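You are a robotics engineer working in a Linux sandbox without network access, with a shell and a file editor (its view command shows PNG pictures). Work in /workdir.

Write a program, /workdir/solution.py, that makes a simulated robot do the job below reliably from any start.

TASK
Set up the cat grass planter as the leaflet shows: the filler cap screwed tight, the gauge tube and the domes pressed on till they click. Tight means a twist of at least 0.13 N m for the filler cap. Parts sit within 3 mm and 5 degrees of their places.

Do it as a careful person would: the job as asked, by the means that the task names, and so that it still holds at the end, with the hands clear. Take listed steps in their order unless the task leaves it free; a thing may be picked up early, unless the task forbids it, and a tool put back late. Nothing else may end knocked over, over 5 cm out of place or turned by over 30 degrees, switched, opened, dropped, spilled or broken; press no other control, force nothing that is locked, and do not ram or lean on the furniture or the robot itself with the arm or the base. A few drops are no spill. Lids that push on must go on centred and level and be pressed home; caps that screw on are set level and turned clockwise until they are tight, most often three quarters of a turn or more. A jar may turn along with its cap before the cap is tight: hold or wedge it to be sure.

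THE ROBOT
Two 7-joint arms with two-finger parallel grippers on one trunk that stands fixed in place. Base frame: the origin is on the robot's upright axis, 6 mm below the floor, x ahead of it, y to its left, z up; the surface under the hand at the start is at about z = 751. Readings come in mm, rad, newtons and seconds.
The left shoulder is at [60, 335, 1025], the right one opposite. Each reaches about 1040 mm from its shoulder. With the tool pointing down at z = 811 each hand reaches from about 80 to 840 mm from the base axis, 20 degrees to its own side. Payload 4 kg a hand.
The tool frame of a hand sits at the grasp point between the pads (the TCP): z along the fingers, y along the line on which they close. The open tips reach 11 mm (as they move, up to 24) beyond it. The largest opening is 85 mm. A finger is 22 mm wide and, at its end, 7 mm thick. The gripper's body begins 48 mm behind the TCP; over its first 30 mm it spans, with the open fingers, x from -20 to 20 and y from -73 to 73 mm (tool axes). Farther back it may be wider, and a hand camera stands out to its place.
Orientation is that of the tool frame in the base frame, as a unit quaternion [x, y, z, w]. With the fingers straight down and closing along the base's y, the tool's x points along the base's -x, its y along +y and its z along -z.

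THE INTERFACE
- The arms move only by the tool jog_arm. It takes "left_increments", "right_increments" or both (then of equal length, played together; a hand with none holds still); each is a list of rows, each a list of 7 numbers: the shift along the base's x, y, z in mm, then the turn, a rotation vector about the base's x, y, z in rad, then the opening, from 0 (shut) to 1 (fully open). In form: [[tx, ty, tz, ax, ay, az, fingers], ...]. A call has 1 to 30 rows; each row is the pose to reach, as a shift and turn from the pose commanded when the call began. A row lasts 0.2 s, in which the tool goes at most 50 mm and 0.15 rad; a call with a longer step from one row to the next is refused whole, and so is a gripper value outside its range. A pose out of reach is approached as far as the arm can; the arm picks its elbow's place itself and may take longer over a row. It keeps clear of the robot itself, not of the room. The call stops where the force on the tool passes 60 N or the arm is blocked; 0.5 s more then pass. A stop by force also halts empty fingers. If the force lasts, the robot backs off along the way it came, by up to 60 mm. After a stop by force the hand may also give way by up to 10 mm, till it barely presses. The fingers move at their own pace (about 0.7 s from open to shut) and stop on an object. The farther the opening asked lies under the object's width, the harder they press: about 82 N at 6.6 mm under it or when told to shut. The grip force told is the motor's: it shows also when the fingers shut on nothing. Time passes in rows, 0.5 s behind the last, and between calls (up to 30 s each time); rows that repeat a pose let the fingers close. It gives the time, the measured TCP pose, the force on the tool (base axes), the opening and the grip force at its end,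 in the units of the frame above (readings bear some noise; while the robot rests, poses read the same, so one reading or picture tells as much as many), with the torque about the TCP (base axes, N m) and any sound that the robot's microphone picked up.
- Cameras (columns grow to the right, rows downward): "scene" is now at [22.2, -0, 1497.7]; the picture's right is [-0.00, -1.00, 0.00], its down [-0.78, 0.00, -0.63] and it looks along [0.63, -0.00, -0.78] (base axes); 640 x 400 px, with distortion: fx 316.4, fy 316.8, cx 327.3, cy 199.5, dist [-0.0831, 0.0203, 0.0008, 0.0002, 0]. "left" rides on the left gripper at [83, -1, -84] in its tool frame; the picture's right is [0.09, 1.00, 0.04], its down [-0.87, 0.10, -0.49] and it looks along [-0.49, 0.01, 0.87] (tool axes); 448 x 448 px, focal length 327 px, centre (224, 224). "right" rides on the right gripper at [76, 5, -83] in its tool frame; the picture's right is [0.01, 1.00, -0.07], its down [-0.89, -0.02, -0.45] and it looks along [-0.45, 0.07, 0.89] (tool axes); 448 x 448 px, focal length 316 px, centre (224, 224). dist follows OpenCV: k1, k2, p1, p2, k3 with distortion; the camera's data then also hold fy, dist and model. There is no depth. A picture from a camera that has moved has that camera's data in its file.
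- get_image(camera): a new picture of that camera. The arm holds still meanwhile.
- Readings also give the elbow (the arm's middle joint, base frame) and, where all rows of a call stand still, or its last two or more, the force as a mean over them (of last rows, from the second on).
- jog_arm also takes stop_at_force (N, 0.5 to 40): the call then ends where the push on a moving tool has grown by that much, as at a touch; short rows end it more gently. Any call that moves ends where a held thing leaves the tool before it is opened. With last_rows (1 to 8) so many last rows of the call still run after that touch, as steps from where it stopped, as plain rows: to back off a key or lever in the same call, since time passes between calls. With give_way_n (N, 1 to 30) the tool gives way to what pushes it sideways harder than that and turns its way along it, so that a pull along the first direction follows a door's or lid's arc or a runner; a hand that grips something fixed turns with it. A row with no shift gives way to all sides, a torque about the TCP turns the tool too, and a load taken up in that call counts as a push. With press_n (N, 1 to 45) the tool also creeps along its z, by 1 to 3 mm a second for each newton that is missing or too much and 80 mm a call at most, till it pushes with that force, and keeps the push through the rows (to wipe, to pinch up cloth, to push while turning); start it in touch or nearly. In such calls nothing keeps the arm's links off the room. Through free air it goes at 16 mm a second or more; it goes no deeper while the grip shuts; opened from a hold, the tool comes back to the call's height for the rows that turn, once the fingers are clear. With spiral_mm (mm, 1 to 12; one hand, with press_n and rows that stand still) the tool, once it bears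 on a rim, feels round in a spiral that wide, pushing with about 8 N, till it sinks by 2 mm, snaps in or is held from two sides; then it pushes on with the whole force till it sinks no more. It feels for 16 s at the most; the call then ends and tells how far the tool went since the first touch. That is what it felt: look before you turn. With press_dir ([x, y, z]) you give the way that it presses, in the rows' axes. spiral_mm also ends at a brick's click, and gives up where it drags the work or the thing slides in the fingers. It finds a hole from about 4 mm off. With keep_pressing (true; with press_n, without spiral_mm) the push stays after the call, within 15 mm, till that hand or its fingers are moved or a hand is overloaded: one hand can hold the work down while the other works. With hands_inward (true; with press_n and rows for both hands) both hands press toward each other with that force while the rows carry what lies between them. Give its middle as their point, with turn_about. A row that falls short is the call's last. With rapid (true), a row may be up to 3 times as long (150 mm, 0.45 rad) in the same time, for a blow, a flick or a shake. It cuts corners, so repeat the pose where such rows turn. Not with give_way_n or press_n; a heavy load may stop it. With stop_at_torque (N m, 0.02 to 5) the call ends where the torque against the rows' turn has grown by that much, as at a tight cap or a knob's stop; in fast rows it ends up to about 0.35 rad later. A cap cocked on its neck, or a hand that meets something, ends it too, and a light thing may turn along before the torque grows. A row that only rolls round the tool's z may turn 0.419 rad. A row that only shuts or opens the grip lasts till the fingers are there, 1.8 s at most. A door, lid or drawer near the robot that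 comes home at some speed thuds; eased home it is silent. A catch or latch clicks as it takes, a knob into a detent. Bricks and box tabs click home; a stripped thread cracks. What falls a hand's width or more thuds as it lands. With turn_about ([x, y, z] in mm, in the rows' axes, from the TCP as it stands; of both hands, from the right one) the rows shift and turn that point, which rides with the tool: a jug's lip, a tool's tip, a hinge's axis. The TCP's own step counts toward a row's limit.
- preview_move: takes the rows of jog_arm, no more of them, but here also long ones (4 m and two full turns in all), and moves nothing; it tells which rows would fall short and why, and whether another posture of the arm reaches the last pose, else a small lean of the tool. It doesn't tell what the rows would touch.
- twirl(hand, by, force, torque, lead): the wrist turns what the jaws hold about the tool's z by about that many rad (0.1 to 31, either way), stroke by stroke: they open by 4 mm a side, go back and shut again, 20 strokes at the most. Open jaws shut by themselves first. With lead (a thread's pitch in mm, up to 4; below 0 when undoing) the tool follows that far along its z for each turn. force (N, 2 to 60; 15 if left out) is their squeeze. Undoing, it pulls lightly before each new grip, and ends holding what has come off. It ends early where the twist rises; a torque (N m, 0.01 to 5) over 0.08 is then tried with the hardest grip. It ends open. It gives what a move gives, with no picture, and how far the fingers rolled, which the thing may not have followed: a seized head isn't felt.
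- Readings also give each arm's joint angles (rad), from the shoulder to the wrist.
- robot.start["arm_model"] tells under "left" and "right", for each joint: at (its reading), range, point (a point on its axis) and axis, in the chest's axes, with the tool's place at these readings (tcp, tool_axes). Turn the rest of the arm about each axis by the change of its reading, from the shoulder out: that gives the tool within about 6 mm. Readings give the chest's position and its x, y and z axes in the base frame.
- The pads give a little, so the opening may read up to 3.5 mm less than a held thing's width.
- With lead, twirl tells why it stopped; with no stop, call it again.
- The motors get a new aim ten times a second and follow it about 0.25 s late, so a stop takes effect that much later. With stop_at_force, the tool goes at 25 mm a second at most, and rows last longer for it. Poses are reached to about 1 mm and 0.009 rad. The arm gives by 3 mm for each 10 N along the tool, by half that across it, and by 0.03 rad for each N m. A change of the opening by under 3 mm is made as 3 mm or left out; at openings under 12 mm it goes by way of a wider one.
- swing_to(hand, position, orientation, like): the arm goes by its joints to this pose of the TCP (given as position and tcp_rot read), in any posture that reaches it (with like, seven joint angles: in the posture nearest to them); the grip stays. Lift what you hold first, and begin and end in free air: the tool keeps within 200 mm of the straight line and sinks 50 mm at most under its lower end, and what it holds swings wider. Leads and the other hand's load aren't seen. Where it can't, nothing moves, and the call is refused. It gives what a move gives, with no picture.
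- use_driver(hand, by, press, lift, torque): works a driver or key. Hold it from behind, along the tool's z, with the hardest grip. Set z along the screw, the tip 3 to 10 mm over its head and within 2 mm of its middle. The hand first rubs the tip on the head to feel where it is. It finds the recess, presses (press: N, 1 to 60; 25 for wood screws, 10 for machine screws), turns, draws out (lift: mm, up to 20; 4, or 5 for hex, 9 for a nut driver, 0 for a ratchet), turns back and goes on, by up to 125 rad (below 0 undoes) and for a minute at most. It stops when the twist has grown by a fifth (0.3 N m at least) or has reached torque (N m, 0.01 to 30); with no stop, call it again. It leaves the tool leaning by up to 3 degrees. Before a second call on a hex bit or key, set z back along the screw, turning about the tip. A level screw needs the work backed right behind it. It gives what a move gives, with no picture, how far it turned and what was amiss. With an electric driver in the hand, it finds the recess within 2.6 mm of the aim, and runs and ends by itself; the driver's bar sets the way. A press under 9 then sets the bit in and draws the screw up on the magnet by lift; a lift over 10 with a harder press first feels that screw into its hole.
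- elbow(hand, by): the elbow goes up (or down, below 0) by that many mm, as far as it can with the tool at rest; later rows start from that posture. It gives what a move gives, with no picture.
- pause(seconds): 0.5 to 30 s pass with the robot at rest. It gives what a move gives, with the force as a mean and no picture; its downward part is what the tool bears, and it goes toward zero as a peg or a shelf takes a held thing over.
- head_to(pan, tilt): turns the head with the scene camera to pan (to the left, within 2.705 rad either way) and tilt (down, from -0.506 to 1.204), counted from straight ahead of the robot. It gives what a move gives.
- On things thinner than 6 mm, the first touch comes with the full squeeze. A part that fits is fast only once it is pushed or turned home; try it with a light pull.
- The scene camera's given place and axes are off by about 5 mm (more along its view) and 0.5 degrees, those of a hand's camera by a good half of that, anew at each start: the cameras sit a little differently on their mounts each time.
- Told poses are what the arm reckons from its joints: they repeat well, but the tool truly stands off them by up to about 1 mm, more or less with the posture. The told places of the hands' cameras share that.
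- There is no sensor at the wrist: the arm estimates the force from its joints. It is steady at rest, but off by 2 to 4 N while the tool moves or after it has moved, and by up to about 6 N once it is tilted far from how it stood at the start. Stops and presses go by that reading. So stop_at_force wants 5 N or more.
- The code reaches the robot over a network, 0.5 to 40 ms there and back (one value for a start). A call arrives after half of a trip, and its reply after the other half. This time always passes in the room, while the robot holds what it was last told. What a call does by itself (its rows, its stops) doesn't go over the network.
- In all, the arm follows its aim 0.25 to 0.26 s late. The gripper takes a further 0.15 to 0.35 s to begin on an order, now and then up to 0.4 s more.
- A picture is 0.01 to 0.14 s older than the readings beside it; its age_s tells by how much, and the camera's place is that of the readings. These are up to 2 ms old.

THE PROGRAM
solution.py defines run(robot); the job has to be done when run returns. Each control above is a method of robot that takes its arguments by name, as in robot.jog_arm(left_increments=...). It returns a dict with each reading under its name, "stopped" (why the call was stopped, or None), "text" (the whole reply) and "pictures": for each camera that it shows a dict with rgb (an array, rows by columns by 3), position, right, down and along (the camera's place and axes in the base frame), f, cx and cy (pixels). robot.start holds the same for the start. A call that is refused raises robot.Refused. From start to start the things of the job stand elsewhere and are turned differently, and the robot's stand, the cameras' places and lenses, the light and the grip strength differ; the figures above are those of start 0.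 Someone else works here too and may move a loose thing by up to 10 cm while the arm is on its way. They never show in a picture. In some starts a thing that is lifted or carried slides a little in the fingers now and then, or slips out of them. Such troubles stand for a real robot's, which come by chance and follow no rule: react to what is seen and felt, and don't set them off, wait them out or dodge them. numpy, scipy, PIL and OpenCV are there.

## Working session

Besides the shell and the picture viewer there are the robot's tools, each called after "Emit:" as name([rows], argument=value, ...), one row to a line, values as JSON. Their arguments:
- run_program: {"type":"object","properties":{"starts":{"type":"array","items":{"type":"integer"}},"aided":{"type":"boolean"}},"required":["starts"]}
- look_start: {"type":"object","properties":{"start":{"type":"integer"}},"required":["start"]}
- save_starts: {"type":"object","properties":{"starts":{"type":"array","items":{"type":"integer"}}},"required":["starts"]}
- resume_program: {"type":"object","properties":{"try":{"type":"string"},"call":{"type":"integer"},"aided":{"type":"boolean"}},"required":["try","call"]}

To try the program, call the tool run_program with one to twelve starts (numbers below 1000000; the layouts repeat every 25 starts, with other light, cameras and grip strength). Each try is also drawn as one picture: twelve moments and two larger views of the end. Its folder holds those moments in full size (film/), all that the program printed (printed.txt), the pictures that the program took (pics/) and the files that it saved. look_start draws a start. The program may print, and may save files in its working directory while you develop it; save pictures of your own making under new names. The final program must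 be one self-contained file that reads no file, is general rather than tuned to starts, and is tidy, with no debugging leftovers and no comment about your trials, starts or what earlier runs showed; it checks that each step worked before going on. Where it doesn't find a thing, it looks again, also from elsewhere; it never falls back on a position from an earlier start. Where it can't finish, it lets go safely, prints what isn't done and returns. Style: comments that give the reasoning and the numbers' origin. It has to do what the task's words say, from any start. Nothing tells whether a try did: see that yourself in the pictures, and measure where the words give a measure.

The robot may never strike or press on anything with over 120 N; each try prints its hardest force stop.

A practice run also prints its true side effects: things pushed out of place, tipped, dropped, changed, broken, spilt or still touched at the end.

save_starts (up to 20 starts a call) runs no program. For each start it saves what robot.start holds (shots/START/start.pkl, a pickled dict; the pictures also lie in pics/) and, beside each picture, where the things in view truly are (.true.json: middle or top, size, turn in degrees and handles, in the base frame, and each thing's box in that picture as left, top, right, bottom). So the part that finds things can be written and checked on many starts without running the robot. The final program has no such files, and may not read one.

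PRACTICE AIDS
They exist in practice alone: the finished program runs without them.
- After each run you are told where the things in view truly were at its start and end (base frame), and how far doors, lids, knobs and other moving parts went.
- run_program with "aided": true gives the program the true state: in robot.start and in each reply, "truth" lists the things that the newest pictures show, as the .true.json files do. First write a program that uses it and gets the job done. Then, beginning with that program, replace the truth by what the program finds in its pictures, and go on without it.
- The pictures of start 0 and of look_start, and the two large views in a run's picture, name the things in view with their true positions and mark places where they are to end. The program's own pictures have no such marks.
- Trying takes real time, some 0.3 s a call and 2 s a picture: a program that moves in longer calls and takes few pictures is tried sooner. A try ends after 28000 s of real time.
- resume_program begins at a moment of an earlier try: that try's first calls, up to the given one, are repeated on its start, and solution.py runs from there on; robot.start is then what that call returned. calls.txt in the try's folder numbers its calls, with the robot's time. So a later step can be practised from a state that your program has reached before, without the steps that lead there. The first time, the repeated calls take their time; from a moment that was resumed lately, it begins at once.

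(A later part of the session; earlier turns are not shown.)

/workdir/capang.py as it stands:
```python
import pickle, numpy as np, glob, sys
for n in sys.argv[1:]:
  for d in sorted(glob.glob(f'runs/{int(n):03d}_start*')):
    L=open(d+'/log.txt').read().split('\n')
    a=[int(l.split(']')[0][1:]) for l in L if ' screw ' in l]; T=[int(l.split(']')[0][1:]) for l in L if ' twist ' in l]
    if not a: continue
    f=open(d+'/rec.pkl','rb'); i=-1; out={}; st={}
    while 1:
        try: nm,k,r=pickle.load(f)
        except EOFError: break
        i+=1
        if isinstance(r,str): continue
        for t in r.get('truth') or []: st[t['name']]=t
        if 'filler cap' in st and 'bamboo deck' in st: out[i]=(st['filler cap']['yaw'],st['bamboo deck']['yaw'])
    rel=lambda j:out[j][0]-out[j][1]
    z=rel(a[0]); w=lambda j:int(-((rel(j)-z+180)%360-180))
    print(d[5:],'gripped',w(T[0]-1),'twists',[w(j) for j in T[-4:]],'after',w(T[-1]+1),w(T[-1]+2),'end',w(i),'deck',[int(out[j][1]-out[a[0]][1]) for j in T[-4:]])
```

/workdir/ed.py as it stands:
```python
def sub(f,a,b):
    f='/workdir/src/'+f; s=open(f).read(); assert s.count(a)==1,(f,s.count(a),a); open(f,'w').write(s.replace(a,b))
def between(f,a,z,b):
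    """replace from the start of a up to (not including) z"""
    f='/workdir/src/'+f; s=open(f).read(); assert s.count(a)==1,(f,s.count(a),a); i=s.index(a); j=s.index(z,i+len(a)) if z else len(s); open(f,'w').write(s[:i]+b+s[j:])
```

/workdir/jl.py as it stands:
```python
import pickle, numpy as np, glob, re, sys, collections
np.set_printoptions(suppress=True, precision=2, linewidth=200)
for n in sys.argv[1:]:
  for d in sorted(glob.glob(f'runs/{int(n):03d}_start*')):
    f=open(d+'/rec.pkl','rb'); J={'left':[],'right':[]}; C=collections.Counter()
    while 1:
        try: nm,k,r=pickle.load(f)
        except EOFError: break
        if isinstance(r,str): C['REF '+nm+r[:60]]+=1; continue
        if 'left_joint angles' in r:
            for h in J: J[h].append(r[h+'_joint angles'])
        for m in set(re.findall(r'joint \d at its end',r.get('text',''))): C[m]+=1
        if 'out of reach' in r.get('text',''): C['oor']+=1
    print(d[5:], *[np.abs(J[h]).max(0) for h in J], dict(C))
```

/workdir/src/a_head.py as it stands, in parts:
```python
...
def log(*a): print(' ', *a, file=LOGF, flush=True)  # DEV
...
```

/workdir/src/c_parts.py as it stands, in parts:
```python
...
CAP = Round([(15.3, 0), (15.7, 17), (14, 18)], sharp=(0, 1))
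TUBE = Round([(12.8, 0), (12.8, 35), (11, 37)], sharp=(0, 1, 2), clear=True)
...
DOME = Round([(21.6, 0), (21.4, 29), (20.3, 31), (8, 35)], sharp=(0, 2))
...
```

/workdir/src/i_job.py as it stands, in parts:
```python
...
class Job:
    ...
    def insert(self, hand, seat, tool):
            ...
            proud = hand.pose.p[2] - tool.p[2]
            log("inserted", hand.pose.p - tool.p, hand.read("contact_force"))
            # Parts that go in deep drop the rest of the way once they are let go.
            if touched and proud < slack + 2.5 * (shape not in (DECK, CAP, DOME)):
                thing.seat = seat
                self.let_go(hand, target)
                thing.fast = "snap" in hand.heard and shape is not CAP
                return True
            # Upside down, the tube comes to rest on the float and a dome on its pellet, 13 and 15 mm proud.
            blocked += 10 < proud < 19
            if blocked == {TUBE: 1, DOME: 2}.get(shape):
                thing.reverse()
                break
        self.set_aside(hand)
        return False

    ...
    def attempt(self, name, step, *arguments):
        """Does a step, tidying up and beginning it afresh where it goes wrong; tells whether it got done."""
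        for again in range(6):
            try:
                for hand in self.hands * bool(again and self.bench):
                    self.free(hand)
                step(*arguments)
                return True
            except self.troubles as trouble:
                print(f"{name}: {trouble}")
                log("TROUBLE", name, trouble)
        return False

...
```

```bash
cd /workdir && cat > /tmp/e2.py <<'EOF'
from ed import *
sub('i_job.py', '''            # Upside down, the tube comes to rest on the float and a dome on its pellet, 13 and 15 mm proud.
            blocked += 10 < proud < 19
            if blocked == {TUBE: 1, DOME: 2}.get(shape):
''', '''            # Upside down, the tube comes to rest on the float and a dome on its pellet, 13 to 15 mm proud.
            # The cap then rests on its neck, as it does after a bad aim, so every aim has to fail.
            blocked += 10 < proud < 19 or shape is CAP
            if blocked == {TUBE: 1, DOME: 2, CAP: 5}.get(shape):
''')
sub('i_job.py', '''            except self.troubles as trouble:
                print(f"{name}: {trouble}")
                log("TROUBLE", name, trouble)
''', '''            except Exception as trouble:        # even what is unforeseen must not leave a hand in the work
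                print(f"{name}: {trouble}")
                log("TROUBLE", name, trouble)
                if not isinstance(trouble, self.troubles): import traceback; traceback.print_exc(file=sys.stdout); log("TROUBLE CRASH")  # DEV
''')
EOF
PYTHONPATH=/workdir python3 /tmp/e2.py; ./build.sh; cat dev2.py; head -20 t30.py t27.py t26.py
```

```text
1858 solution.py
from dev import *
SH={v:k for k,v in NAMES.items()}
def loglines(n,s):
    L=[]
    for l in open(glob.glob(f'/workdir/runs/{int(n):03d}_start{s}/log.txt')[0]):
        m=re.match(r'\[(\d+)\] (.*)',l)
        if m: L.append((int(m[1]),re.sub(' +',' ',m[2])))
    return L
def true_bench(v,T,C):
    """bench with seated things from the truth at the view's call"""
    B=Bench(T); seen={}
    for nm,k,r in C[:v.call+1]:
        for t in ([] if isinstance(r,str) else r.get('truth') or []):
            if KN.get(t['name']) in('trough','deck'): seen[KN[t['name']]]=t
    def P(t,z): return Pose([*t['centre'][:2],T.p[2]+z],turn(UP*rad(t['yaw'])))
    B.trough=P(seen['trough'],0); d=seen['deck']
    if abs(d['centre'][2]-T.p[2]-70)<4 and np.linalg.norm(np.subtract(d['centre'][:2],B.trough.p[:2]))<20:
        th=Thing(DECK,P(d,56)); th.seat=STEPS[1]; B.things.append(th)
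    for nm,k,r in C[:v.call+1][::-1]:
        for t in ([] if isinstance(r,str) else r.get('truth') or []):
            sh=SH.get(KN.get(t['name']))
            if sh is None or sh is DECK: continue
            for seat in B.free_seats(sh):
                if np.linalg.norm(middle(sh,B.seat_pose(seat))-t['centre'])<7:
                    th=Thing(sh,B.seat_pose(seat).moved(-UP*6*(sh is CAP and t['centre'][2]-T.p[2]<86))); th.seat=seat; B.things.append(th)
    return B
==> t30.py <==
from dev2 import *
V,T,C=runviews(30,291); del C
t=[t for t in V[161].truth if t['name']=='seed pot']; print(t)
B=Bench(T); ims=[]
z=T.p[2]
grounds = [(z, lambda P: (beyond_board(T, P) < 4) & ~B.over_planter(P))]
for c in (143,145,147,149,159,161):
    v=V[c]
    f=B.candidates([v],POT,[POT.lying(y) for y in rad(np.arange(0,360,20))],grounds)
    f=sorted(f,key=lambda x:-x[1])[:4]
    print(c,[(middle(POT,p).round().tolist(),round(np.degrees(heading(p.axis))),round(float(q),2)) for p,q in f])
    u=v.project(np.array([759,455,777.]))
    ims.append(draw(v,[(POT,f[0][0])],s=3).crop((int(u[0]*3-200),int(u[1]*3-200),int(u[0]*3+200),int(u[1]*3+200))))
mont(ims,3,'pics/a.png')

==> t27.py <==
from dev2 import *
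for d,pic,tp in pickle.load(open('/tmp/scenes.pkl','rb')):
    centre = np.array([680, 0, BOARD_Z]); shifts = grid(np.arange(-300, 301, 8), np.arange(-520, 521, 8)); view=View(pic)
    white = view.sample(cv2.blur(view.rgb.min(-1), (15, 15)), view.project(centre + shifts + UP * 40)[None])[0]
    found=[fit_level([view], [TROUGH, BOARD], guess, [10, 10, 6, rad(3)], (4, 3, 2)) for guess in sweep(view, [TROUGH, BOARD], centre, shifts[white > np.median(white)], 6)]
    print(d[-3:],' '.join(f'{np.linalg.norm((p.p-tp)[:2]):4.0f}:{q:.2f}' for p,q in found), (max(found,key=lambda f:f[1])[0].p-tp).round(), tp[2])

==> t26.py <==
from dev2 import *
import sys
S=[]
for d in sorted(glob.glob('runs/02[345]_start*')):
    f=open(d+'/rec.pkl','rb')
    while 1:
        n,k,r=pickle.load(f)
        if n=='get_image': break
    tp=[np.array(re.findall(r'\[([^\]]*)\]',l)[3].split(),float) for l in open(d+'/log.txt') if 'calibrated' in l][-1]
    S.append((d,r['pictures']['scene'],tp))
pickle.dump(S,open('/tmp/scenes.pkl','wb'))
```

Emit:
run_program(starts=[291,281,292,293,294,295,296,297,298,299,300,301], aided=true)

```text
start 291: the program ran to its end; ended at 590 s after 295 calls; force stops 0; side effects: none; picture: runs/031_start291/film.png
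truly, at the start (base frame, mm): level float middle [551.0, -112.0, 797.0], turned 30.0 degrees; bamboo deck middle [573.0, 164.0, 772.0], turned -82.0 degrees; seed pot middle [677.0, 393.0, 787.0], turned -144.0 degrees; seeded peat pellet middle [722.0, -68.0, 791.0], turned 57.0 degrees; seed pot middle [720.0, 510.0, 787.0], turned 116.0 degrees; seeded peat pellet middle [689.0, -149.0, 791.0], turned 159.0 degrees; seed pot middle [764.0, 356.0, 787.0], turned 143.0 degrees; seeded peat pellet middle [722.0, -233.0, 791.0], turned -130.0 degrees; filler cap middle [652.0, 530.0, 766.0], turned 145.0 degrees; gauge tube middle [588.0, -164.0, 776.0], turned -102.0 degrees; sprouting dome middle [591.0, 451.0, 775.0], turned 119.0 degrees; sprouting dome middle [784.0, 415.0, 775.0], turned -58.0 degrees; sprouting dome middle [684.0, -269.0, 775.0], turned -164.0 degrees
truly, at the end (base frame, mm): level float middle [716.0, 10.0, 805.0], turned 14.0 degrees; bamboo deck middle [725.0, 123.0, 827.0], turned -94.0 degrees; seed pot middle [728.0, 185.0, 821.0], turned 155.0 degrees; seeded peat pellet middle [725.0, 123.0, 829.0], turned 42.0 degrees; seed pot middle [725.0, 124.0, 821.0], turned 71.0 degrees; seeded peat pellet middle [728.0, 186.0, 829.0], turned -157.0 degrees; seed pot middle [722.0, 63.0, 821.0], turned 54.0 degrees; seeded peat pellet middle [722.0, 62.0, 829.0], turned -129.0 degrees; filler cap middle [733.0, 240.0, 841.0], turned 115.0 degrees; gauge tube middle [718.0, 10.0, 850.0], turned -72.0 degrees; sprouting dome middle [725.0, 124.0, 862.0], turned 119.0 degrees; sprouting dome middle [728.0, 185.0, 862.0], turned -58.0 degrees; sprouting dome middle [722.0, 63.0, 862.0], turned -74.0 degrees
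The planter is set up.

start 281: the program ran to its end; ended at 787 s after 372 calls; force stops 0; side effects: none; picture: runs/031_start281/film.png
truly, at the start (base frame, mm): level float middle [670.0, -379.0, 801.0], turned 36.0 degrees; bamboo deck middle [586.0, -132.0, 776.0], turned 93.0 degrees; seed pot middle [593.0, 132.0, 790.0], turned -25.0 degrees; seeded peat pellet middle [519.0, -329.0, 794.0], turned 67.0 degrees; seed pot middle [740.0, 170.0, 790.0], turned -169.0 degrees; seeded peat pellet middle [510.0, -496.0, 794.0], turned -93.0 degrees; seed pot middle [795.0, 236.0, 790.0], turned -138.0 degrees; seeded peat pellet middle [560.0, -397.0, 794.0], turned 122.0 degrees; filler cap middle [623.0, 261.0, 770.0], turned -52.0 degrees; gauge tube middle [509.0, -545.0, 766.0], turned -129.0 degrees; sprouting dome middle [612.0, 187.0, 778.0], turned -92.0 degrees; sprouting dome middle [757.0, 59.0, 778.0], turned 125.0 degrees; sprouting dome middle [689.0, -454.0, 778.0], turned 160.0 degrees; grass trough middle [710.0, -134.0, 792.0], turned -99.0 degrees; planter work board middle [710.0, -134.0, 763.0], turned -99.0 degrees
truly, at the end (base frame, mm): level float middle [695.0, -246.0, 809.0], turned 51.0 degrees; bamboo deck middle [713.0, -133.0, 831.0], turned -99.0 degrees; seed pot middle [724.0, -71.0, 824.0], turned -40.0 degrees; seeded peat pellet middle [703.0, -194.0, 832.0], turned 21.0 degrees; seed pot middle [714.0, -133.0, 824.0], turned 101.0 degrees; seeded peat pellet middle [724.0, -71.0, 832.0], turned -122.0 degrees; seed pot middle [704.0, -194.0, 824.0], turned 104.0 degrees; seeded peat pellet middle [714.0, -133.0, 832.0], turned 91.0 degrees; filler cap middle [732.0, -18.0, 844.0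], turned -141.0 degrees; gauge tube middle [695.0, -246.0, 853.0], turned -18.0 degrees; sprouting dome middle [724.0, -71.0, 865.0], turned -107.0 degrees; sprouting dome middle [704.0, -194.0, 865.0], turned 124.0 degrees; sprouting dome middle [714.0, -133.0, 865.0], turned -140.0 degrees; tea towel middle [576.0, 673.0, 890.0], its own corners [[428.0, 811.0, 888.0], [429.0, 806.0, 890.0], [436.0, 806.0, 891.0], [441.0, 805.0, 893.0]], 27% lying open; ironing board middle [477.0, 686.0, 446.0], turned -9.0 degrees
The planter is set up.

start 292: the program ran to its end; ended at 769 s after 361 calls; force stops 0; side effects: none; picture: runs/031_start292/film.png
truly, at the start (base frame, mm): level float middle [582.0, -74.0, 790.0], turned -47.0 degrees; bamboo deck middle [617.0, 100.0, 765.0], turned 99.0 degrees; seed pot middle [722.0, 503.0, 780.0], turned 160.0 degrees; seeded peat pellet middle [580.0, -115.0, 784.0], turned 50.0 degrees; seed pot middle [685.0, 315.0, 780.0], turned 178.0 degrees; seeded peat pellet middle [711.0, -200.0, 784.0], turned 74.0 degrees; seed pot middle [736.0, 442.0, 780.0], turned 105.0 degrees; seeded peat pellet middle [673.0, -264.0, 784.0], turned -112.0 degrees; filler cap middle [741.0, 348.0, 759.0], turned 4.0 degrees; gauge tube middle [768.0, -221.0, 763.0], turned -52.0 degrees; sprouting dome middle [612.0, 411.0, 768.0], turned 115.0 degrees; sprouting dome middle [604.0, 329.0, 768.0], turned 135.0 degrees; sprouting dome middle [612.0, -316.0, 764.0], turned 139.0 degrees; grass trough middle [745.0, 113.0, 781.0], turned -91.0 degrees; planter work board middle [745.0, 113.0, 752.0], turned -91.0 degrees
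truly, at the end (base frame, mm): level float middle [744.0, -2.0, 798.0], turned -2.0 degrees; bamboo deck middle [746.0, 112.0, 820.0], turned -91.0 degrees; seed pot middle [748.0, 174.0, 814.0], turned 146.0 degrees; seeded peat pellet middle [748.0, 174.0, 822.0], turned 49.0 degrees; seed pot middle [747.0, 112.0, 814.0], turned 87.0 degrees; seeded peat pellet middle [747.0, 112.0, 822.0], turned 44.0 degrees; seed pot middle [746.0, 50.0, 814.0], turned 12.0 degrees; seeded peat pellet middle [745.0, 50.0, 822.0], turned -8.0 degrees; filler cap middle [748.0, 229.0, 833.0], turned -25.0 degrees; gauge tube middle [745.0, -2.0, 843.0], turned -154.0 degrees; sprouting dome middle [748.0, 174.0, 855.0], turned 145.0 degrees; sprouting dome middle [747.0, 112.0, 855.0], turned 150.0 degrees; sprouting dome middle [746.0, 50.0, 855.0], turned -132.0 degrees
The planter is set up.

start 293: the program ran to its end; ended at 741 s after 345 calls; force stops 0; side effects: none; picture: runs/031_start293/film.png
truly, at the start (base frame, mm): level float middle [593.0, -230.0, 801.0], turned -121.0 degrees; bamboo deck middle [590.0, -31.0, 776.0], turned 71.0 degrees; seed pot middle [718.0, 214.0, 791.0], turned -133.0 degrees; seeded peat pellet middle [477.0, -297.0, 795.0], turned 153.0 degrees; seed pot middle [642.0, 313.0, 791.0], turned 38.0 degrees; seeded peat pellet middle [671.0, -378.0, 795.0], turned 31.0 degrees; seed pot middle [829.0, 280.0, 791.0], turned 71.0 degrees; seeded peat pellet middle [465.0, -415.0, 795.0], turned -58.0 degrees; filler cap middle [781.0, 213.0, 770.0], turned 65.0 degrees; gauge tube middle [666.0, -434.0, 774.0], turned 16.0 degrees; sprouting dome middle [761.0, 310.0, 779.0], turned -120.0 degrees; sprouting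 dome middle [601.0, 173.0, 779.0], turned 160.0 degrees; sprouting dome middle [524.0, -296.0, 779.0], turned -122.0 degrees; grass trough middle [701.0, -71.0, 792.0], turned -103.0 degrees
truly, at the end (base frame, mm): level float middle [676.0, -183.0, 809.0], turned -91.0 degrees; bamboo deck middle [703.0, -72.0, 831.0], turned -103.0 degrees; seed pot middle [718.0, -11.0, 825.0], turned -148.0 degrees; seeded peat pellet middle [717.0, -10.0, 833.0], turned -177.0 degrees; seed pot middle [704.0, -71.0, 825.0], turned 23.0 degrees; seeded peat pellet middle [704.0, -70.0, 833.0], turned 45.0 degrees; seed pot middle [690.0, -131.0, 825.0], turned -19.0 degrees; seeded peat pellet middle [689.0, -131.0, 833.0], turned -104.0 degrees; filler cap middle [730.0, 42.0, 845.0], turned 35.0 degrees; gauge tube middle [677.0, -183.0, 854.0], turned 137.0 degrees; sprouting dome middle [690.0, -131.0, 866.0], turned 120.0 degrees; sprouting dome middle [718.0, -11.0, 866.0], turned 146.0 degrees; sprouting dome middle [704.0, -71.0, 866.0], turned -17.0 degrees; tea towel middle [625.0, 743.0, 891.0], its own corners [[488.0, 892.0, 889.0], [489.0, 887.0, 890.0], [495.0, 887.0, 892.0], [500.0, 885.0, 894.0]], 27% lying open; ironing board middle [527.0, 764.0, 447.0], turned -13.0 degrees
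The planter is set up.

start 294: the program ran to its end; ended at 670 s after 329 calls; force stops 0; side effects: none; picture: runs/031_start294/film.png
truly, at the start (base frame, mm): level float middle [602.0, -148.0, 800.0], turned 133.0 degrees; bamboo deck middle [594.0, 88.0, 775.0], turned 84.0 degrees; seed pot middle [721.0, 464.0, 789.0], turned 149.0 degrees; seeded peat pellet middle [723.0, -141.0, 793.0], turned 120.0 degrees; seed pot middle [680.0, 396.0, 789.0], turned 144.0 degrees; seeded peat pellet middle [729.0, -250.0, 793.0], turned 41.0 degrees; seed pot middle [577.0, 310.0, 789.0], turned -121.0 degrees; seeded peat pellet middle [689.0, -169.0, 793.0], turned -7.0 degrees; filler cap middle [752.0, 334.0, 769.0], turned 104.0 degrees; gauge tube middle [590.0, -299.0, 773.0], turned 146.0 degrees; sprouting dome middle [552.0, 400.0, 777.0], turned -164.0 degrees; sprouting dome middle [598.0, 474.0, 777.0], turned 57.0 degrees; sprouting dome middle [561.0, -233.0, 777.0], turned 97.0 degrees; grass trough middle [709.0, 94.0, 791.0], turned -92.0 degrees; planter work board middle [709.0, 94.0, 762.0], turned -92.0 degrees
truly, at the end (base frame, mm): level float middle [706.0, -19.0, 808.0], turned 148.0 degrees; bamboo deck middle [711.0, 94.0, 830.0], turned -92.0 degrees; seed pot middle [714.0, 155.0, 823.0], turned 89.0 degrees; seeded peat pellet middle [714.0, 156.0, 831.0], turned 89.0 degrees; seed pot middle [711.0, 95.0, 823.0], turned 99.0 degrees; seeded peat pellet middle [708.0, 32.0, 831.0], turned 117.0 degrees; seed pot middle [709.0, 33.0, 823.0], turned 120.0 degrees; seeded peat pellet middle [711.0, 94.0, 831.0], turned -7.0 degrees; filler cap middle [715.0, 211.0, 843.0], turned 89.0 degrees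; gauge tube middle [707.0, -20.0, 852.0], turned -177.0 degrees; sprouting dome middle [709.0, 33.0, 864.0], turned -149.0 degrees; sprouting dome middle [711.0, 95.0, 864.0], turned 42.0 degrees; sprouting dome middle [714.0, 155.0, 864.0], turned 128.0 degrees
The planter is set up.

start 295: the program ran to its end; ended at 826 s after 390 calls; force stops 0; side effects: none; picture: runs/031_start295/film.png
truly, at the start (base frame, mm): level float middle [719.0, -304.0, 788.0], turned -69.0 degrees; bamboo deck middle [576.0, -124.0, 763.0], turned 90.0 degrees; seed pot middle [722.0, 112.0, 778.0], turned -128.0 degrees; seeded peat pellet middle [717.0, -381.0, 782.0], turned -162.0 degrees; seed pot middle [701.0, 269.0, 778.0], turned 25.0 degrees; seeded peat pellet middle [606.0, -488.0, 782.0], turned 25.0 degrees; seed pot middle [791.0, 211.0, 778.0], turned 149.0 degrees; seeded peat pellet middle [533.0, -518.0, 774.0], turned 60.0 degrees; filler cap middle [553.0, 101.0, 755.0], turned -78.0 degrees; gauge tube middle [680.0, -509.0, 761.0], turned 77.0 degrees; sprouting dome middle [573.0, 165.0, 766.0], turned -84.0 degrees; sprouting dome middle [595.0, 316.0, 763.0], turned -63.0 degrees; sprouting dome middle [526.0, -434.0, 766.0], turned -78.0 degrees
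truly, at the end (base frame, mm): bamboo deck middle [707.0, -112.0, 818.0], turned -99.0 degrees; seed pot middle [717.0, -50.0, 812.0], turned -127.0 degrees; seeded peat pellet middle [717.0, -50.0, 820.0], turned -162.0 degrees; seed pot middle [707.0, -112.0, 812.0], turned -83.0 degrees; seeded peat pellet middle [707.0, -112.0, 820.0], turned 81.0 degrees; seed pot middle [697.0, -173.0, 812.0], turned 134.0 degrees; seeded peat pellet middle [697.0, -172.0, 820.0], turned 180.0 degrees; filler cap middle [724.0, 3.0, 831.0], turned -146.0 degrees; gauge tube middle [689.0, -225.0, 841.0], turned -133.0 degrees; sprouting dome middle [717.0, -50.0, 853.0], turned -70.0 degrees; sprouting dome middle [697.0, -173.0, 853.0], turned 54.0 degrees; sprouting dome middle [707.0, -112.0, 853.0], turned 39.0 degrees; tea towel middle [549.0, 689.0, 878.0], its own corners [[398.0, 823.0, 876.0], [400.0, 818.0, 877.0], [406.0, 819.0, 879.0], [411.0, 818.0, 881.0]], 27% lying open; ironing board middle [450.0, 700.0, 434.0], turned -7.0 degrees
The planter is set up.

start 296: the program ran to its end; ended at 733 s after 358 calls; force stops 0; side effects: none; picture: runs/031_start296/film.png
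truly, at the start (base frame, mm): level float middle [514.0, 26.0, 802.0], turned -70.0 degrees; bamboo deck middle [505.0, 245.0, 777.0], turned 103.0 degrees; seed pot middle [605.0, 521.0, 791.0], turned 167.0 degrees; seeded peat pellet middle [660.0, 31.0, 795.0], turned 140.0 degrees; seed pot middle [501.0, 639.0, 791.0], turned 97.0 degrees; seeded peat pellet middle [691.0, -3.0, 795.0], turned -147.0 degrees; seed pot middle [456.0, 430.0, 791.0], turned -107.0 degrees; seeded peat pellet middle [630.0, -74.0, 795.0], turned 112.0 degrees; filler cap middle [612.0, 602.0, 771.0], turned -106.0 degrees; gauge tube middle [716.0, -88.0, 775.0], turned -144.0 degrees; sprouting dome middle [553.0, 468.0, 779.0], turned 75.0 degrees; sprouting dome middle [459.0, 583.0, 779.0], turned -52.0 degrees; sprouting dome middle [566.0, -24.0, 779.0], turned 57.0 degrees; grass trough middle [645.0, 256.0, 793.0], turned -80.0 degrees; planter work board middle [645.0, 256.0, 764.0], turned -80.0 degrees
truly, at the end (base frame, mm): level float middle [665.0, 144.0, 810.0], turned -70.0 degrees; bamboo deck middle [647.0, 256.0, 832.0], turned -80.0 degrees; seed pot middle [637.0, 317.0, 825.0], turned 122.0 degrees; seeded peat pellet middle [636.0, 317.0, 833.0], turned 170.0 degrees; seed pot middle [647.0, 257.0, 825.0], turned 67.0 degrees; seeded peat pellet middle [646.0, 257.0, 833.0], turned -161.0 degrees; seed pot middle [658.0, 196.0, 825.0], turned 103.0 degrees; seeded peat pellet middle [658.0, 196.0, 833.0], turned 81.0 degrees; filler cap middle [627.0, 371.0, 845.0], turned -145.0 degrees; gauge tube middle [666.0, 144.0, 855.0], turned -88.0 degrees; sprouting dome middle [647.0, 257.0, 867.0], turned 15.0 degrees; sprouting dome middle [658.0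, 196.0, 867.0], turned -124.0 degrees; sprouting dome middle [637.0, 317.0, 867.0], turned 102.0 degrees; grass trough middle [646.0, 256.0, 793.0], turned -80.0 degrees; planter work board middle [645.0, 256.0, 764.0], turned -80.0 degrees
deck: it slipped out of the fingers
The planter is set up.

start 297: the program ran to its end; ended at 660 s after 321 calls; force stops 0; side effects: none; picture: runs/031_start297/film.png
truly, at the start (base frame, mm): level float middle [552.0, -28.0, 786.0], turned 9.0 degrees; bamboo deck middle [525.0, 184.0, 761.0], turned -86.0 degrees; seed pot middle [520.0, 456.0, 775.0], turned 55.0 degrees; seeded peat pellet middle [611.0, -62.0, 779.0], turned -105.0 degrees; seed pot middle [465.0, 439.0, 775.0], turned -150.0 degrees; seeded peat pellet middle [613.0, -109.0, 779.0], turned -99.0 degrees; seed pot middle [632.0, 445.0, 775.0], turned 35.0 degrees; seeded peat pellet middle [570.0, -145.0, 779.0], turned -44.0 degrees; filler cap middle [512.0, 371.0, 755.0], turned -9.0 degrees; gauge tube middle [646.0, -230.0, 759.0], turned 47.0 degrees; sprouting dome middle [625.0, 511.0, 763.0], turned 173.0 degrees; sprouting dome middle [473.0, 510.0, 763.0], turned -116.0 degrees; sprouting dome middle [764.0, -183.0, 763.0], turned 28.0 degrees; grass trough middle [661.0, 164.0, 777.0], turned -82.0 degrees; planter work board middle [661.0, 164.0, 748.0], turned -82.0 degrees
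truly, at the end (base frame, mm): level float middle [678.0, 51.0, 794.0], turned 9.0 degrees; bamboo deck middle [664.0, 164.0, 816.0], turned -82.0 degrees; seed pot middle [655.0, 226.0, 809.0], turned -6.0 degrees; seeded peat pellet middle [655.0, 225.0, 817.0], turned -74.0 degrees; seed pot middle [663.0, 163.0, 809.0], turned -104.0 degrees; seeded peat pellet middle [673.0, 103.0, 817.0], turned -84.0 degrees; seed pot middle [673.0, 102.0, 809.0], turned 5.0 degrees; seeded peat pellet middle [663.0, 164.0, 817.0], turned -13.0 degrees; filler cap middle [648.0, 280.0, 829.0], turned 96.0 degrees; gauge tube middle [679.0, 51.0, 838.0], turned 118.0 degrees; sprouting dome middle [655.0, 226.0, 850.0], turned 98.0 degrees; sprouting dome middle [673.0, 102.0, 850.0], turned 79.0 degrees; sprouting dome middle [663.0, 163.0, 850.0], turned 28.0 degrees
The planter is set up.

start 298: the program ran to its end; ended at 754 s after 359 calls; force stops 0; side effects: none; picture: runs/031_start298/film.png
truly, at the start (base frame, mm): level float middle [506.0, -102.0, 790.0], turned -38.0 degrees; bamboo deck middle [540.0, 66.0, 765.0], turned 93.0 degrees; seed pot middle [597.0, 315.0, 779.0], turned -123.0 degrees; seeded peat pellet middle [664.0, -182.0, 783.0], turned -98.0 degrees; seed pot middle [694.0, 425.0, 779.0], turned 68.0 degrees; seeded peat pellet middle [660.0, -255.0, 783.0], turned 170.0 degrees; seed pot middle [704.0, 329.0, 779.0], turned -87.0 degrees; seeded peat pellet middle [549.0, -208.0, 783.0], turned -115.0 degrees; filler cap middle [530.0, 431.0, 759.0], turned 98.0 degrees; gauge tube middle [660.0, -304.0, 763.0], turned -49.0 degrees; sprouting dome middle [521.0, 323.0, 767.0], turned -90.0 degrees; sprouting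 dome middle [657.0, 501.0, 764.0], turned 2.0 degrees; sprouting dome middle [584.0, -310.0, 767.0], turned -58.0 degrees; grass trough middle [661.0, 75.0, 781.0], turned -92.0 degrees; planter work board middle [661.0, 75.0, 752.0], turned -92.0 degrees
truly, at the end (base frame, mm): bamboo deck middle [662.0, 74.0, 820.0], turned -92.0 degrees; seed pot middle [665.0, 136.0, 813.0], turned -168.0 degrees; seeded peat pellet middle [661.0, 74.0, 821.0], turned -39.0 degrees; seed pot middle [662.0, 74.0, 813.0], turned 8.0 degrees; seeded peat pellet middle [660.0, 13.0, 821.0], turned -159.0 degrees; seed pot middle [660.0, 13.0, 813.0], turned -132.0 degrees; seeded peat pellet middle [665.0, 136.0, 821.0], turned -55.0 degrees; filler cap middle [666.0, 191.0, 833.0], turned -23.0 degrees; gauge tube middle [658.0, -40.0, 843.0], turned -94.0 degrees; sprouting dome middle [662.0, 74.0, 855.0], turned -90.0 degrees; sprouting dome middle [660.0, 13.0, 855.0], turned -56.0 degrees; sprouting dome middle [665.0, 136.0, 855.0], turned 77.0 degrees
The planter is set up.

start 299: the program ran to its end; ended at 875 s after 424 calls; force stops 0; side effects: none; picture: runs/031_start299/film.png
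truly, at the start (base frame, mm): level float middle [517.0, -3.0, 790.0], turned 65.0 degrees; bamboo deck middle [501.0, 262.0, 765.0], turned -64.0 degrees; seed pot middle [524.0, 639.0, 780.0], turned -143.0 degrees; seeded peat pellet middle [590.0, 41.0, 784.0], turned 60.0 degrees; seed pot middle [602.0, 490.0, 780.0], turned 12.0 degrees; seeded peat pellet middle [553.0, -37.0, 784.0], turned -172.0 degrees; seed pot middle [585.0, 677.0, 780.0], turned 46.0 degrees; seeded peat pellet middle [559.0, -99.0, 784.0], turned 87.0 degrees; filler cap middle [462.0, 602.0, 759.0], turned -106.0 degrees; gauge tube middle [669.0, -3.0, 763.0], turned -92.0 degrees; sprouting dome middle [604.0, 618.0, 768.0], turned 123.0 degrees; sprouting dome middle [465.0, 534.0, 768.0], turned 52.0 degrees; sprouting dome middle [751.0, -100.0, 768.0], turned 11.0 degrees; grass trough middle [637.0, 279.0, 781.0], turned -81.0 degrees; planter work board middle [637.0, 279.0, 752.0], turned -81.0 degrees
truly, at the end (base frame, mm): level float middle [656.0, 167.0, 798.0], turned 95.0 degrees; bamboo deck middle [639.0, 279.0, 820.0], turned -81.0 degrees; seed pot middle [630.0, 340.0, 814.0], turned 100.0 degrees; seeded peat pellet middle [629.0, 341.0, 822.0], turned 94.0 degrees; seed pot middle [639.0, 279.0, 814.0], turned -93.0 degrees; seeded peat pellet middle [651.0, 217.0, 822.0], turned -173.0 degrees; seed pot middle [650.0, 217.0, 814.0], turned -28.0 degrees; seeded peat pellet middle [639.0, 279.0, 822.0], turned 133.0 degrees; filler cap middle [621.0, 394.0, 833.0], turned -151.0 degrees; gauge tube middle [657.0, 166.0, 843.0], turned -102.0 degrees; sprouting dome middle [630.0, 340.0, 855.0], turned 78.0 degrees; sprouting dome middle [639.0,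 279.0, 855.0], turned 67.0 degrees; sprouting dome middle [650.0, 217.0, 855.0], turned 101.0 degrees; grass trough middle [639.0, 279.0, 781.0], turned -81.0 degrees; planter work board middle [638.0, 279.0, 752.0], turned -81.0 degrees
The planter is set up.

start 300: the program ran to its end; ended at 698 s after 336 calls; force stops 0; side effects: none; picture: runs/031_start300/film.png
truly, at the start (base frame, mm): level float middle [497.0, 163.0, 799.0], turned 62.0 degrees; bamboo deck middle [534.0, 10.0, 774.0], turned -88.0 degrees; seed pot middle [521.0, 217.0, 789.0], turned 97.0 degrees; seeded peat pellet middle [677.0, -172.0, 793.0], turned -107.0 degrees; seed pot middle [678.0, 333.0, 789.0], turned -117.0 degrees; seeded peat pellet middle [658.0, -296.0, 793.0], turned -20.0 degrees; seed pot middle [533.0, 302.0, 789.0], turned -82.0 degrees; seeded peat pellet middle [539.0, -324.0, 793.0], turned -22.0 degrees; filler cap middle [576.0, 328.0, 768.0], turned -110.0 degrees; gauge tube middle [668.0, -228.0, 772.0], turned 173.0 degrees; sprouting dome middle [711.0, 408.0, 777.0], turned 106.0 degrees; sprouting dome middle [529.0, 426.0, 777.0], turned -38.0 degrees; sprouting dome middle [646.0, -363.0, 777.0], turned 150.0 degrees; grass trough middle [660.0, 32.0, 790.0], turned -92.0 degrees; planter work board middle [660.0, 32.0, 761.0], turned -92.0 degrees
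truly, at the end (base frame, mm): level float middle [656.0, -82.0, 807.0], turned 46.0 degrees; bamboo deck middle [661.0, 32.0, 829.0], turned -92.0 degrees; seed pot middle [664.0, 94.0, 823.0], turned 81.0 degrees; seeded peat pellet middle [664.0, 93.0, 831.0], turned -46.0 degrees; seed pot middle [662.0, 33.0, 823.0], turned -163.0 degrees; seeded peat pellet middle [661.0, 33.0, 831.0], turned 55.0 degrees; seed pot middle [659.0, -29.0, 823.0], turned -68.0 degrees; seeded peat pellet middle [660.0, -29.0, 831.0], turned -37.0 degrees; filler cap middle [666.0, 149.0, 842.0], turned -155.0 degrees; gauge tube middle [657.0, -82.0, 852.0], turned -139.0 degrees; sprouting dome middle [664.0, 94.0, 864.0], turned 90.0 degrees; sprouting dome middle [659.0, -29.0, 864.0], turned 172.0 degrees; sprouting dome middle [662.0, 33.0, 864.0], turned 165.0 degrees; tea towel middle [432.0, 818.0, 889.0], its own corners [[269.0, 937.0, 887.0], [271.0, 933.0, 888.0], [277.0, 934.0, 890.0], [282.0, 933.0, 892.0]], 27% lying open
The planter is set up.

start 301: the program ran to its end; ended at 779 s after 374 calls; force stops 0; side effects: none; picture: runs/031_start301/film.png
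truly, at the start (base frame, mm): level float middle [508.0, -164.0, 800.0], turned -125.0 degrees; bamboo deck middle [586.0, 47.0, 775.0], turned -112.0 degrees; seed pot middle [678.0, 216.0, 789.0], turned 85.0 degrees; seeded peat pellet middle [693.0, -251.0, 793.0], turned -14.0 degrees; seed pot middle [754.0, 367.0, 789.0], turned -92.0 degrees; seeded peat pellet middle [679.0, -366.0, 793.0], turned -6.0 degrees; seed pot middle [683.0, 297.0, 789.0], turned 108.0 degrees; seeded peat pellet middle [557.0, -267.0, 793.0], turned 39.0 degrees; filler cap middle [592.0, 300.0, 769.0], turned -118.0 degrees; gauge tube middle [554.0, -366.0, 773.0], turned 72.0 degrees; sprouting dome middle [777.0, 278.0, 777.0], turned -4.0 degrees; sprouting dome middle [626.0, 412.0, 777.0], turned 51.0 degrees; sprouting dome middle [480.0, -361.0, 777.0], turned 165.0 degrees; grass trough middle [701.0, 3.0, 791.0], turned -101.0 degrees; planter work board middle [701.0, 3.0, 762.0], turned -101.0 degrees
truly, at the end (base frame, mm): level float middle [679.0, -108.0, 808.0], turned -81.0 degrees; bamboo deck middle [703.0, 4.0, 830.0], turned -101.0 degrees; seed pot middle [715.0, 66.0, 823.0], turned -4.0 degrees; seeded peat pellet middle [704.0, 5.0, 831.0], turned -28.0 degrees; seed pot middle [703.0, 5.0, 823.0], turned 177.0 degrees; seeded peat pellet middle [691.0, -56.0, 831.0], turned 24.0 degrees; seed pot middle [691.0, -57.0, 823.0], turned 2.0 degrees; seeded peat pellet middle [714.0, 66.0, 831.0], turned 129.0 degrees; filler cap middle [725.0, 119.0, 843.0], turned 167.0 degrees; gauge tube middle [681.0, -108.0, 852.0], turned 138.0 degrees; sprouting dome middle [715.0, 66.0, 864.0], turned 11.0 degrees; sprouting dome middle [691.0, -57.0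, 864.0], turned -85.0 degrees; sprouting dome middle [703.0, 5.0, 864.0], turned -75.0 degrees
gauge tube: the fingers didn't close on it
The planter is set up.
```

```bash
cd /workdir && python3 an.py 31; ls runs/031_start291 runs/031_start291/film; grep -h "found pot" runs/031_*/log.txt | awk '{printf "%s ", $NF}'; python3 jl.py 31; python3 capang.py 31
```

```text
runs/031_start281 {'survey': 1, 'gauge tube': 2}
  deck: [59] doubt tube [639.55 58.93 773.51] [-0.27 7.36 -0.02] q 0.70
runs/031_start291 {}

runs/031_start292 {'gauge tube': 2, 'dome on the orange pot': 2}
  gauge tube: [151] examined tube [625.07 24.02 763.56] lean 90 to 120 q 0.49
  gauge tube: [164] inserted [ 0.32 -0.14 6.77] [1. 1.7 1.8]
  yellow pot: [186] hold [-4.23 0.15 8.14] -4.7 0.32 q 0.65
  orange pot: [216] hold [-1.9 0.39 4.47] -2.0 0.47 q 0.69
  dome on the orange pot: [334] hold [-2.75 -0.02 2.58] -1.2 0.37 q 0.57
runs/031_start293 {'gauge tube': 3}
  gauge tube: [153] inserted [ 0.47 0.66 13.7 ] [-2.3 0.8 3.2]
runs/031_start294 {'gauge tube': 2}
  gauge tube: [134] inserted [ 0.89 0.28 14.24] [-2.4 -1.9 0.8]
runs/031_start295 {'filler cap': 2, 'gauge tube': 2, 'dome on the orange pot': 2}
  gauge tube: [192] hold [ 0.84 -0.21 0.23] 2.8 0.67 q 0.84
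  dome on the orange pot: [362] hold [ 1.87 0.2 -2.43] 0.5 0.55 q 0.72
runs/031_start296 {'deck': 2, 'gauge tube': 3}
  deck: [54] reply: stopped in row 5 (left hand): the held thing left the tool; the commanded pose is now the measured one None
  deck: [54] TROUBLE deck it slipped out of the fingers
  filler cap: [80] gone dome [553.18 468.4 779.54] [-0.24 0.83 -0.01] q 0.25
  dome on the yellow pot: [298] inserted [ 0.02 -0.69 2.51] [-0.7 -1.3 0.2]
  dome on the yellow pot: [303] inserted [ 0.28 -0.51 3.96] [-0.7 -1.2 1.8]
runs/031_start297 {'gauge tube': 2}
  gauge tube: [130] inserted [ 0.23 0.58 15.32] [-0.3 -0.1 0.5]
  gauge tube: [155] inserted [0.63 0.02 4.57] [-0.2 0.7 0.8]
runs/031_start298 {'gauge tube': 2, 'dome on the green pot': 2, 'dome on the orange pot': 2}
  dome on the green pot: [291] glance dome [ 0.37 -1.06 -0.01] q 0.00
runs/031_start299 {'gauge tube': 8}
  gauge tube: [165] inserted [ 0.89 0.29 12.68] [1.4 0.7 0.1]
  gauge tube: [190] inserted [ 0.2 0.77 13.09] [ 1.6 -1.1 0.4]
  gauge tube: [262] inserted [ 0.26 -0.22 3.16] [ 0.2 -1. 0.8]
  pellet in the orange pot: [352] hold [-5.39 -0.04 3.21] 2.2 0.52 q 0.77
runs/031_start300 {'gauge tube': 3}
  gauge tube: [156] inserted [ 0.64 0.36 15.46] [ 0.6 -1.2 3.4]
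runs/031_start301 {'gauge tube': 3}
  gauge tube: [148] glance tube [ 0.39 -0.67 0. ] q 0.40
  gauge tube: [150] TROUBLE gauge tube the fingers didn't close on it
  gauge tube: [155] examined tube [ 554.36 -357.94 778.08] lean 0 to 72 q 0.41
  gauge tube: [157] gone tube [ 554.36 -357.94 778.08] [-2.03 0.12 0.01] q 0.24
  gauge tube: [173] inserted [ 0.57 0.1 13.32] [ 0.2 -1.3 -0.5]
  dome on the yellow pot: [307] gone dome [627.03 412.37 776.98] [0.56 0.57 0. ] q 0.17
runs/031_start291:
calls.txt
film
film.png
log.txt
pics
printed.txt
rec.pkl
solution.py

runs/031_start291/film:
00_0s.png
01_20s.png
02_60s.png
03_82s.png
04_107s.png
05_138s.png
06_194s.png
07_245s.png
08_306s.png
09_379s.png
10_526s.png
11_590s.png
26 121 51 25 49 118 51 29 123 50 27 115 52 28 119 57 34 126 48 111 24 53 32 119 53 28 122 46 21 115 33 122 55 18 43 105 031_start281 [0.83 1.3  1.1  1.8  0.63 1.61 2.37] [1.63 1.2  1.12 2.02 2.15 1.63 2.43] {}
031_start291 [1.19 1.31 1.23 1.8  0.6  1.55 2.42] [0.79 1.09 1.06 1.8  0.47 1.51 2.47] {}
031_start292 [1.01 1.23 1.02 1.82 0.82 1.54 2.54] [1.5  1.2  1.21 1.81 0.62 1.54 2.36] {}
031_start293 [0.78 1.17 0.94 1.8  0.53 1.61 2.48] [1.56 1.16 1.37 2.04 2.1  1.63 2.68] {}
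031_start294 [1.35 1.16 1.19 1.95 0.77 1.58 2.47] [1.57 1.28 1.29 1.8  1.09 1.89 2.44] {}
031_start295 [1.24 1.32 1.47 1.8  0.91 1.54 2.39] [1.55 1.17 1.31 2.06 2.2  1.57 2.47] {}
031_start296 [2.29 0.95 1.42 1.93 0.75 1.78 2.36] [1.19 1.31 1.01 1.8  1.23 1.46 2.47] {}
031_start297 [1.09 1.29 1.38 1.83 0.77 1.56 2.63] [1.18 1.24 1.08 1.96 1.92 1.58 2.47] {}
031_start298 [1.26 1.1  1.49 1.96 0.68 1.46 2.52] [1.23 1.15 1.06 1.8  1.59 1.57 2.65] {}
031_start299 [1.46 1.14 1.53 1.92 1.05 1.72 2.6 ] [1.21 1.34 1.11 1.8  1.34 1.41 2.5 ] {}
031_start300 [1.21 1.01 1.47 1.83 1.66 1.49 2.49] [1.05 1.13 1.29 1.9  1.84 1.54 2.45] {}
031_start301 [1.11 1.1  1.15 1.8  0.62 1.53 2.3 ] [1.5  1.2  1.23 1.98 1.02 1.62 2.53] {}
031_start281 gripped 0 twists [-6, 1, 1, -1] after -1 0 end 0 deck [0, 0, 0, 0]
031_start291 gripped 0 twists [-119, -7, 0, -1] after 0 1 end 0 deck [0, 0, 0, 0]
031_start292 gripped 0 twists [-122, -9, -2, -2] after -2 -1 end -2 deck [-1, -1, -1, -1]
031_start293 gripped 0 twists [-90, -8, 0, 0] after 0 0 end 0 deck [0, 0, 0, 0]
031_start294 gripped 0 twists [0, 0, 0, 0] after 0 0 end 0 deck [0, 0, 0, 0]
031_start295 gripped -1 twists [-90, -7, -1, -2] after -2 -1 end -2 deck [-1, -1, -1, -2]
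031_start296 gripped 0 twists [-121, -9, 0, 0] after 0 -1 end 0 deck [-1, -1, 0, 0]
031_start297 gripped 0 twists [-120, -8, -1, -1] after -1 -1 end 0 deck [0, 0, 0, 0]
031_start298 gripped 0 twists [-121, -9, -1, 0] after 0 0 end 0 deck [0, 0, 0, 0]
031_start299 gripped 0 twists [-121, -9, 0, -1] after -1 0 end 0 deck [0, 0, 0, 0]
031_start300 gripped 0 twists [-120, -8, -1, 0] after 0 0 end 0 deck [0, 0, 0, 0]
031_start301 gripped 0 twists [-87, -4, 0, -1] after -1 0 end 0 deck [0, 0, 0, 0]
```

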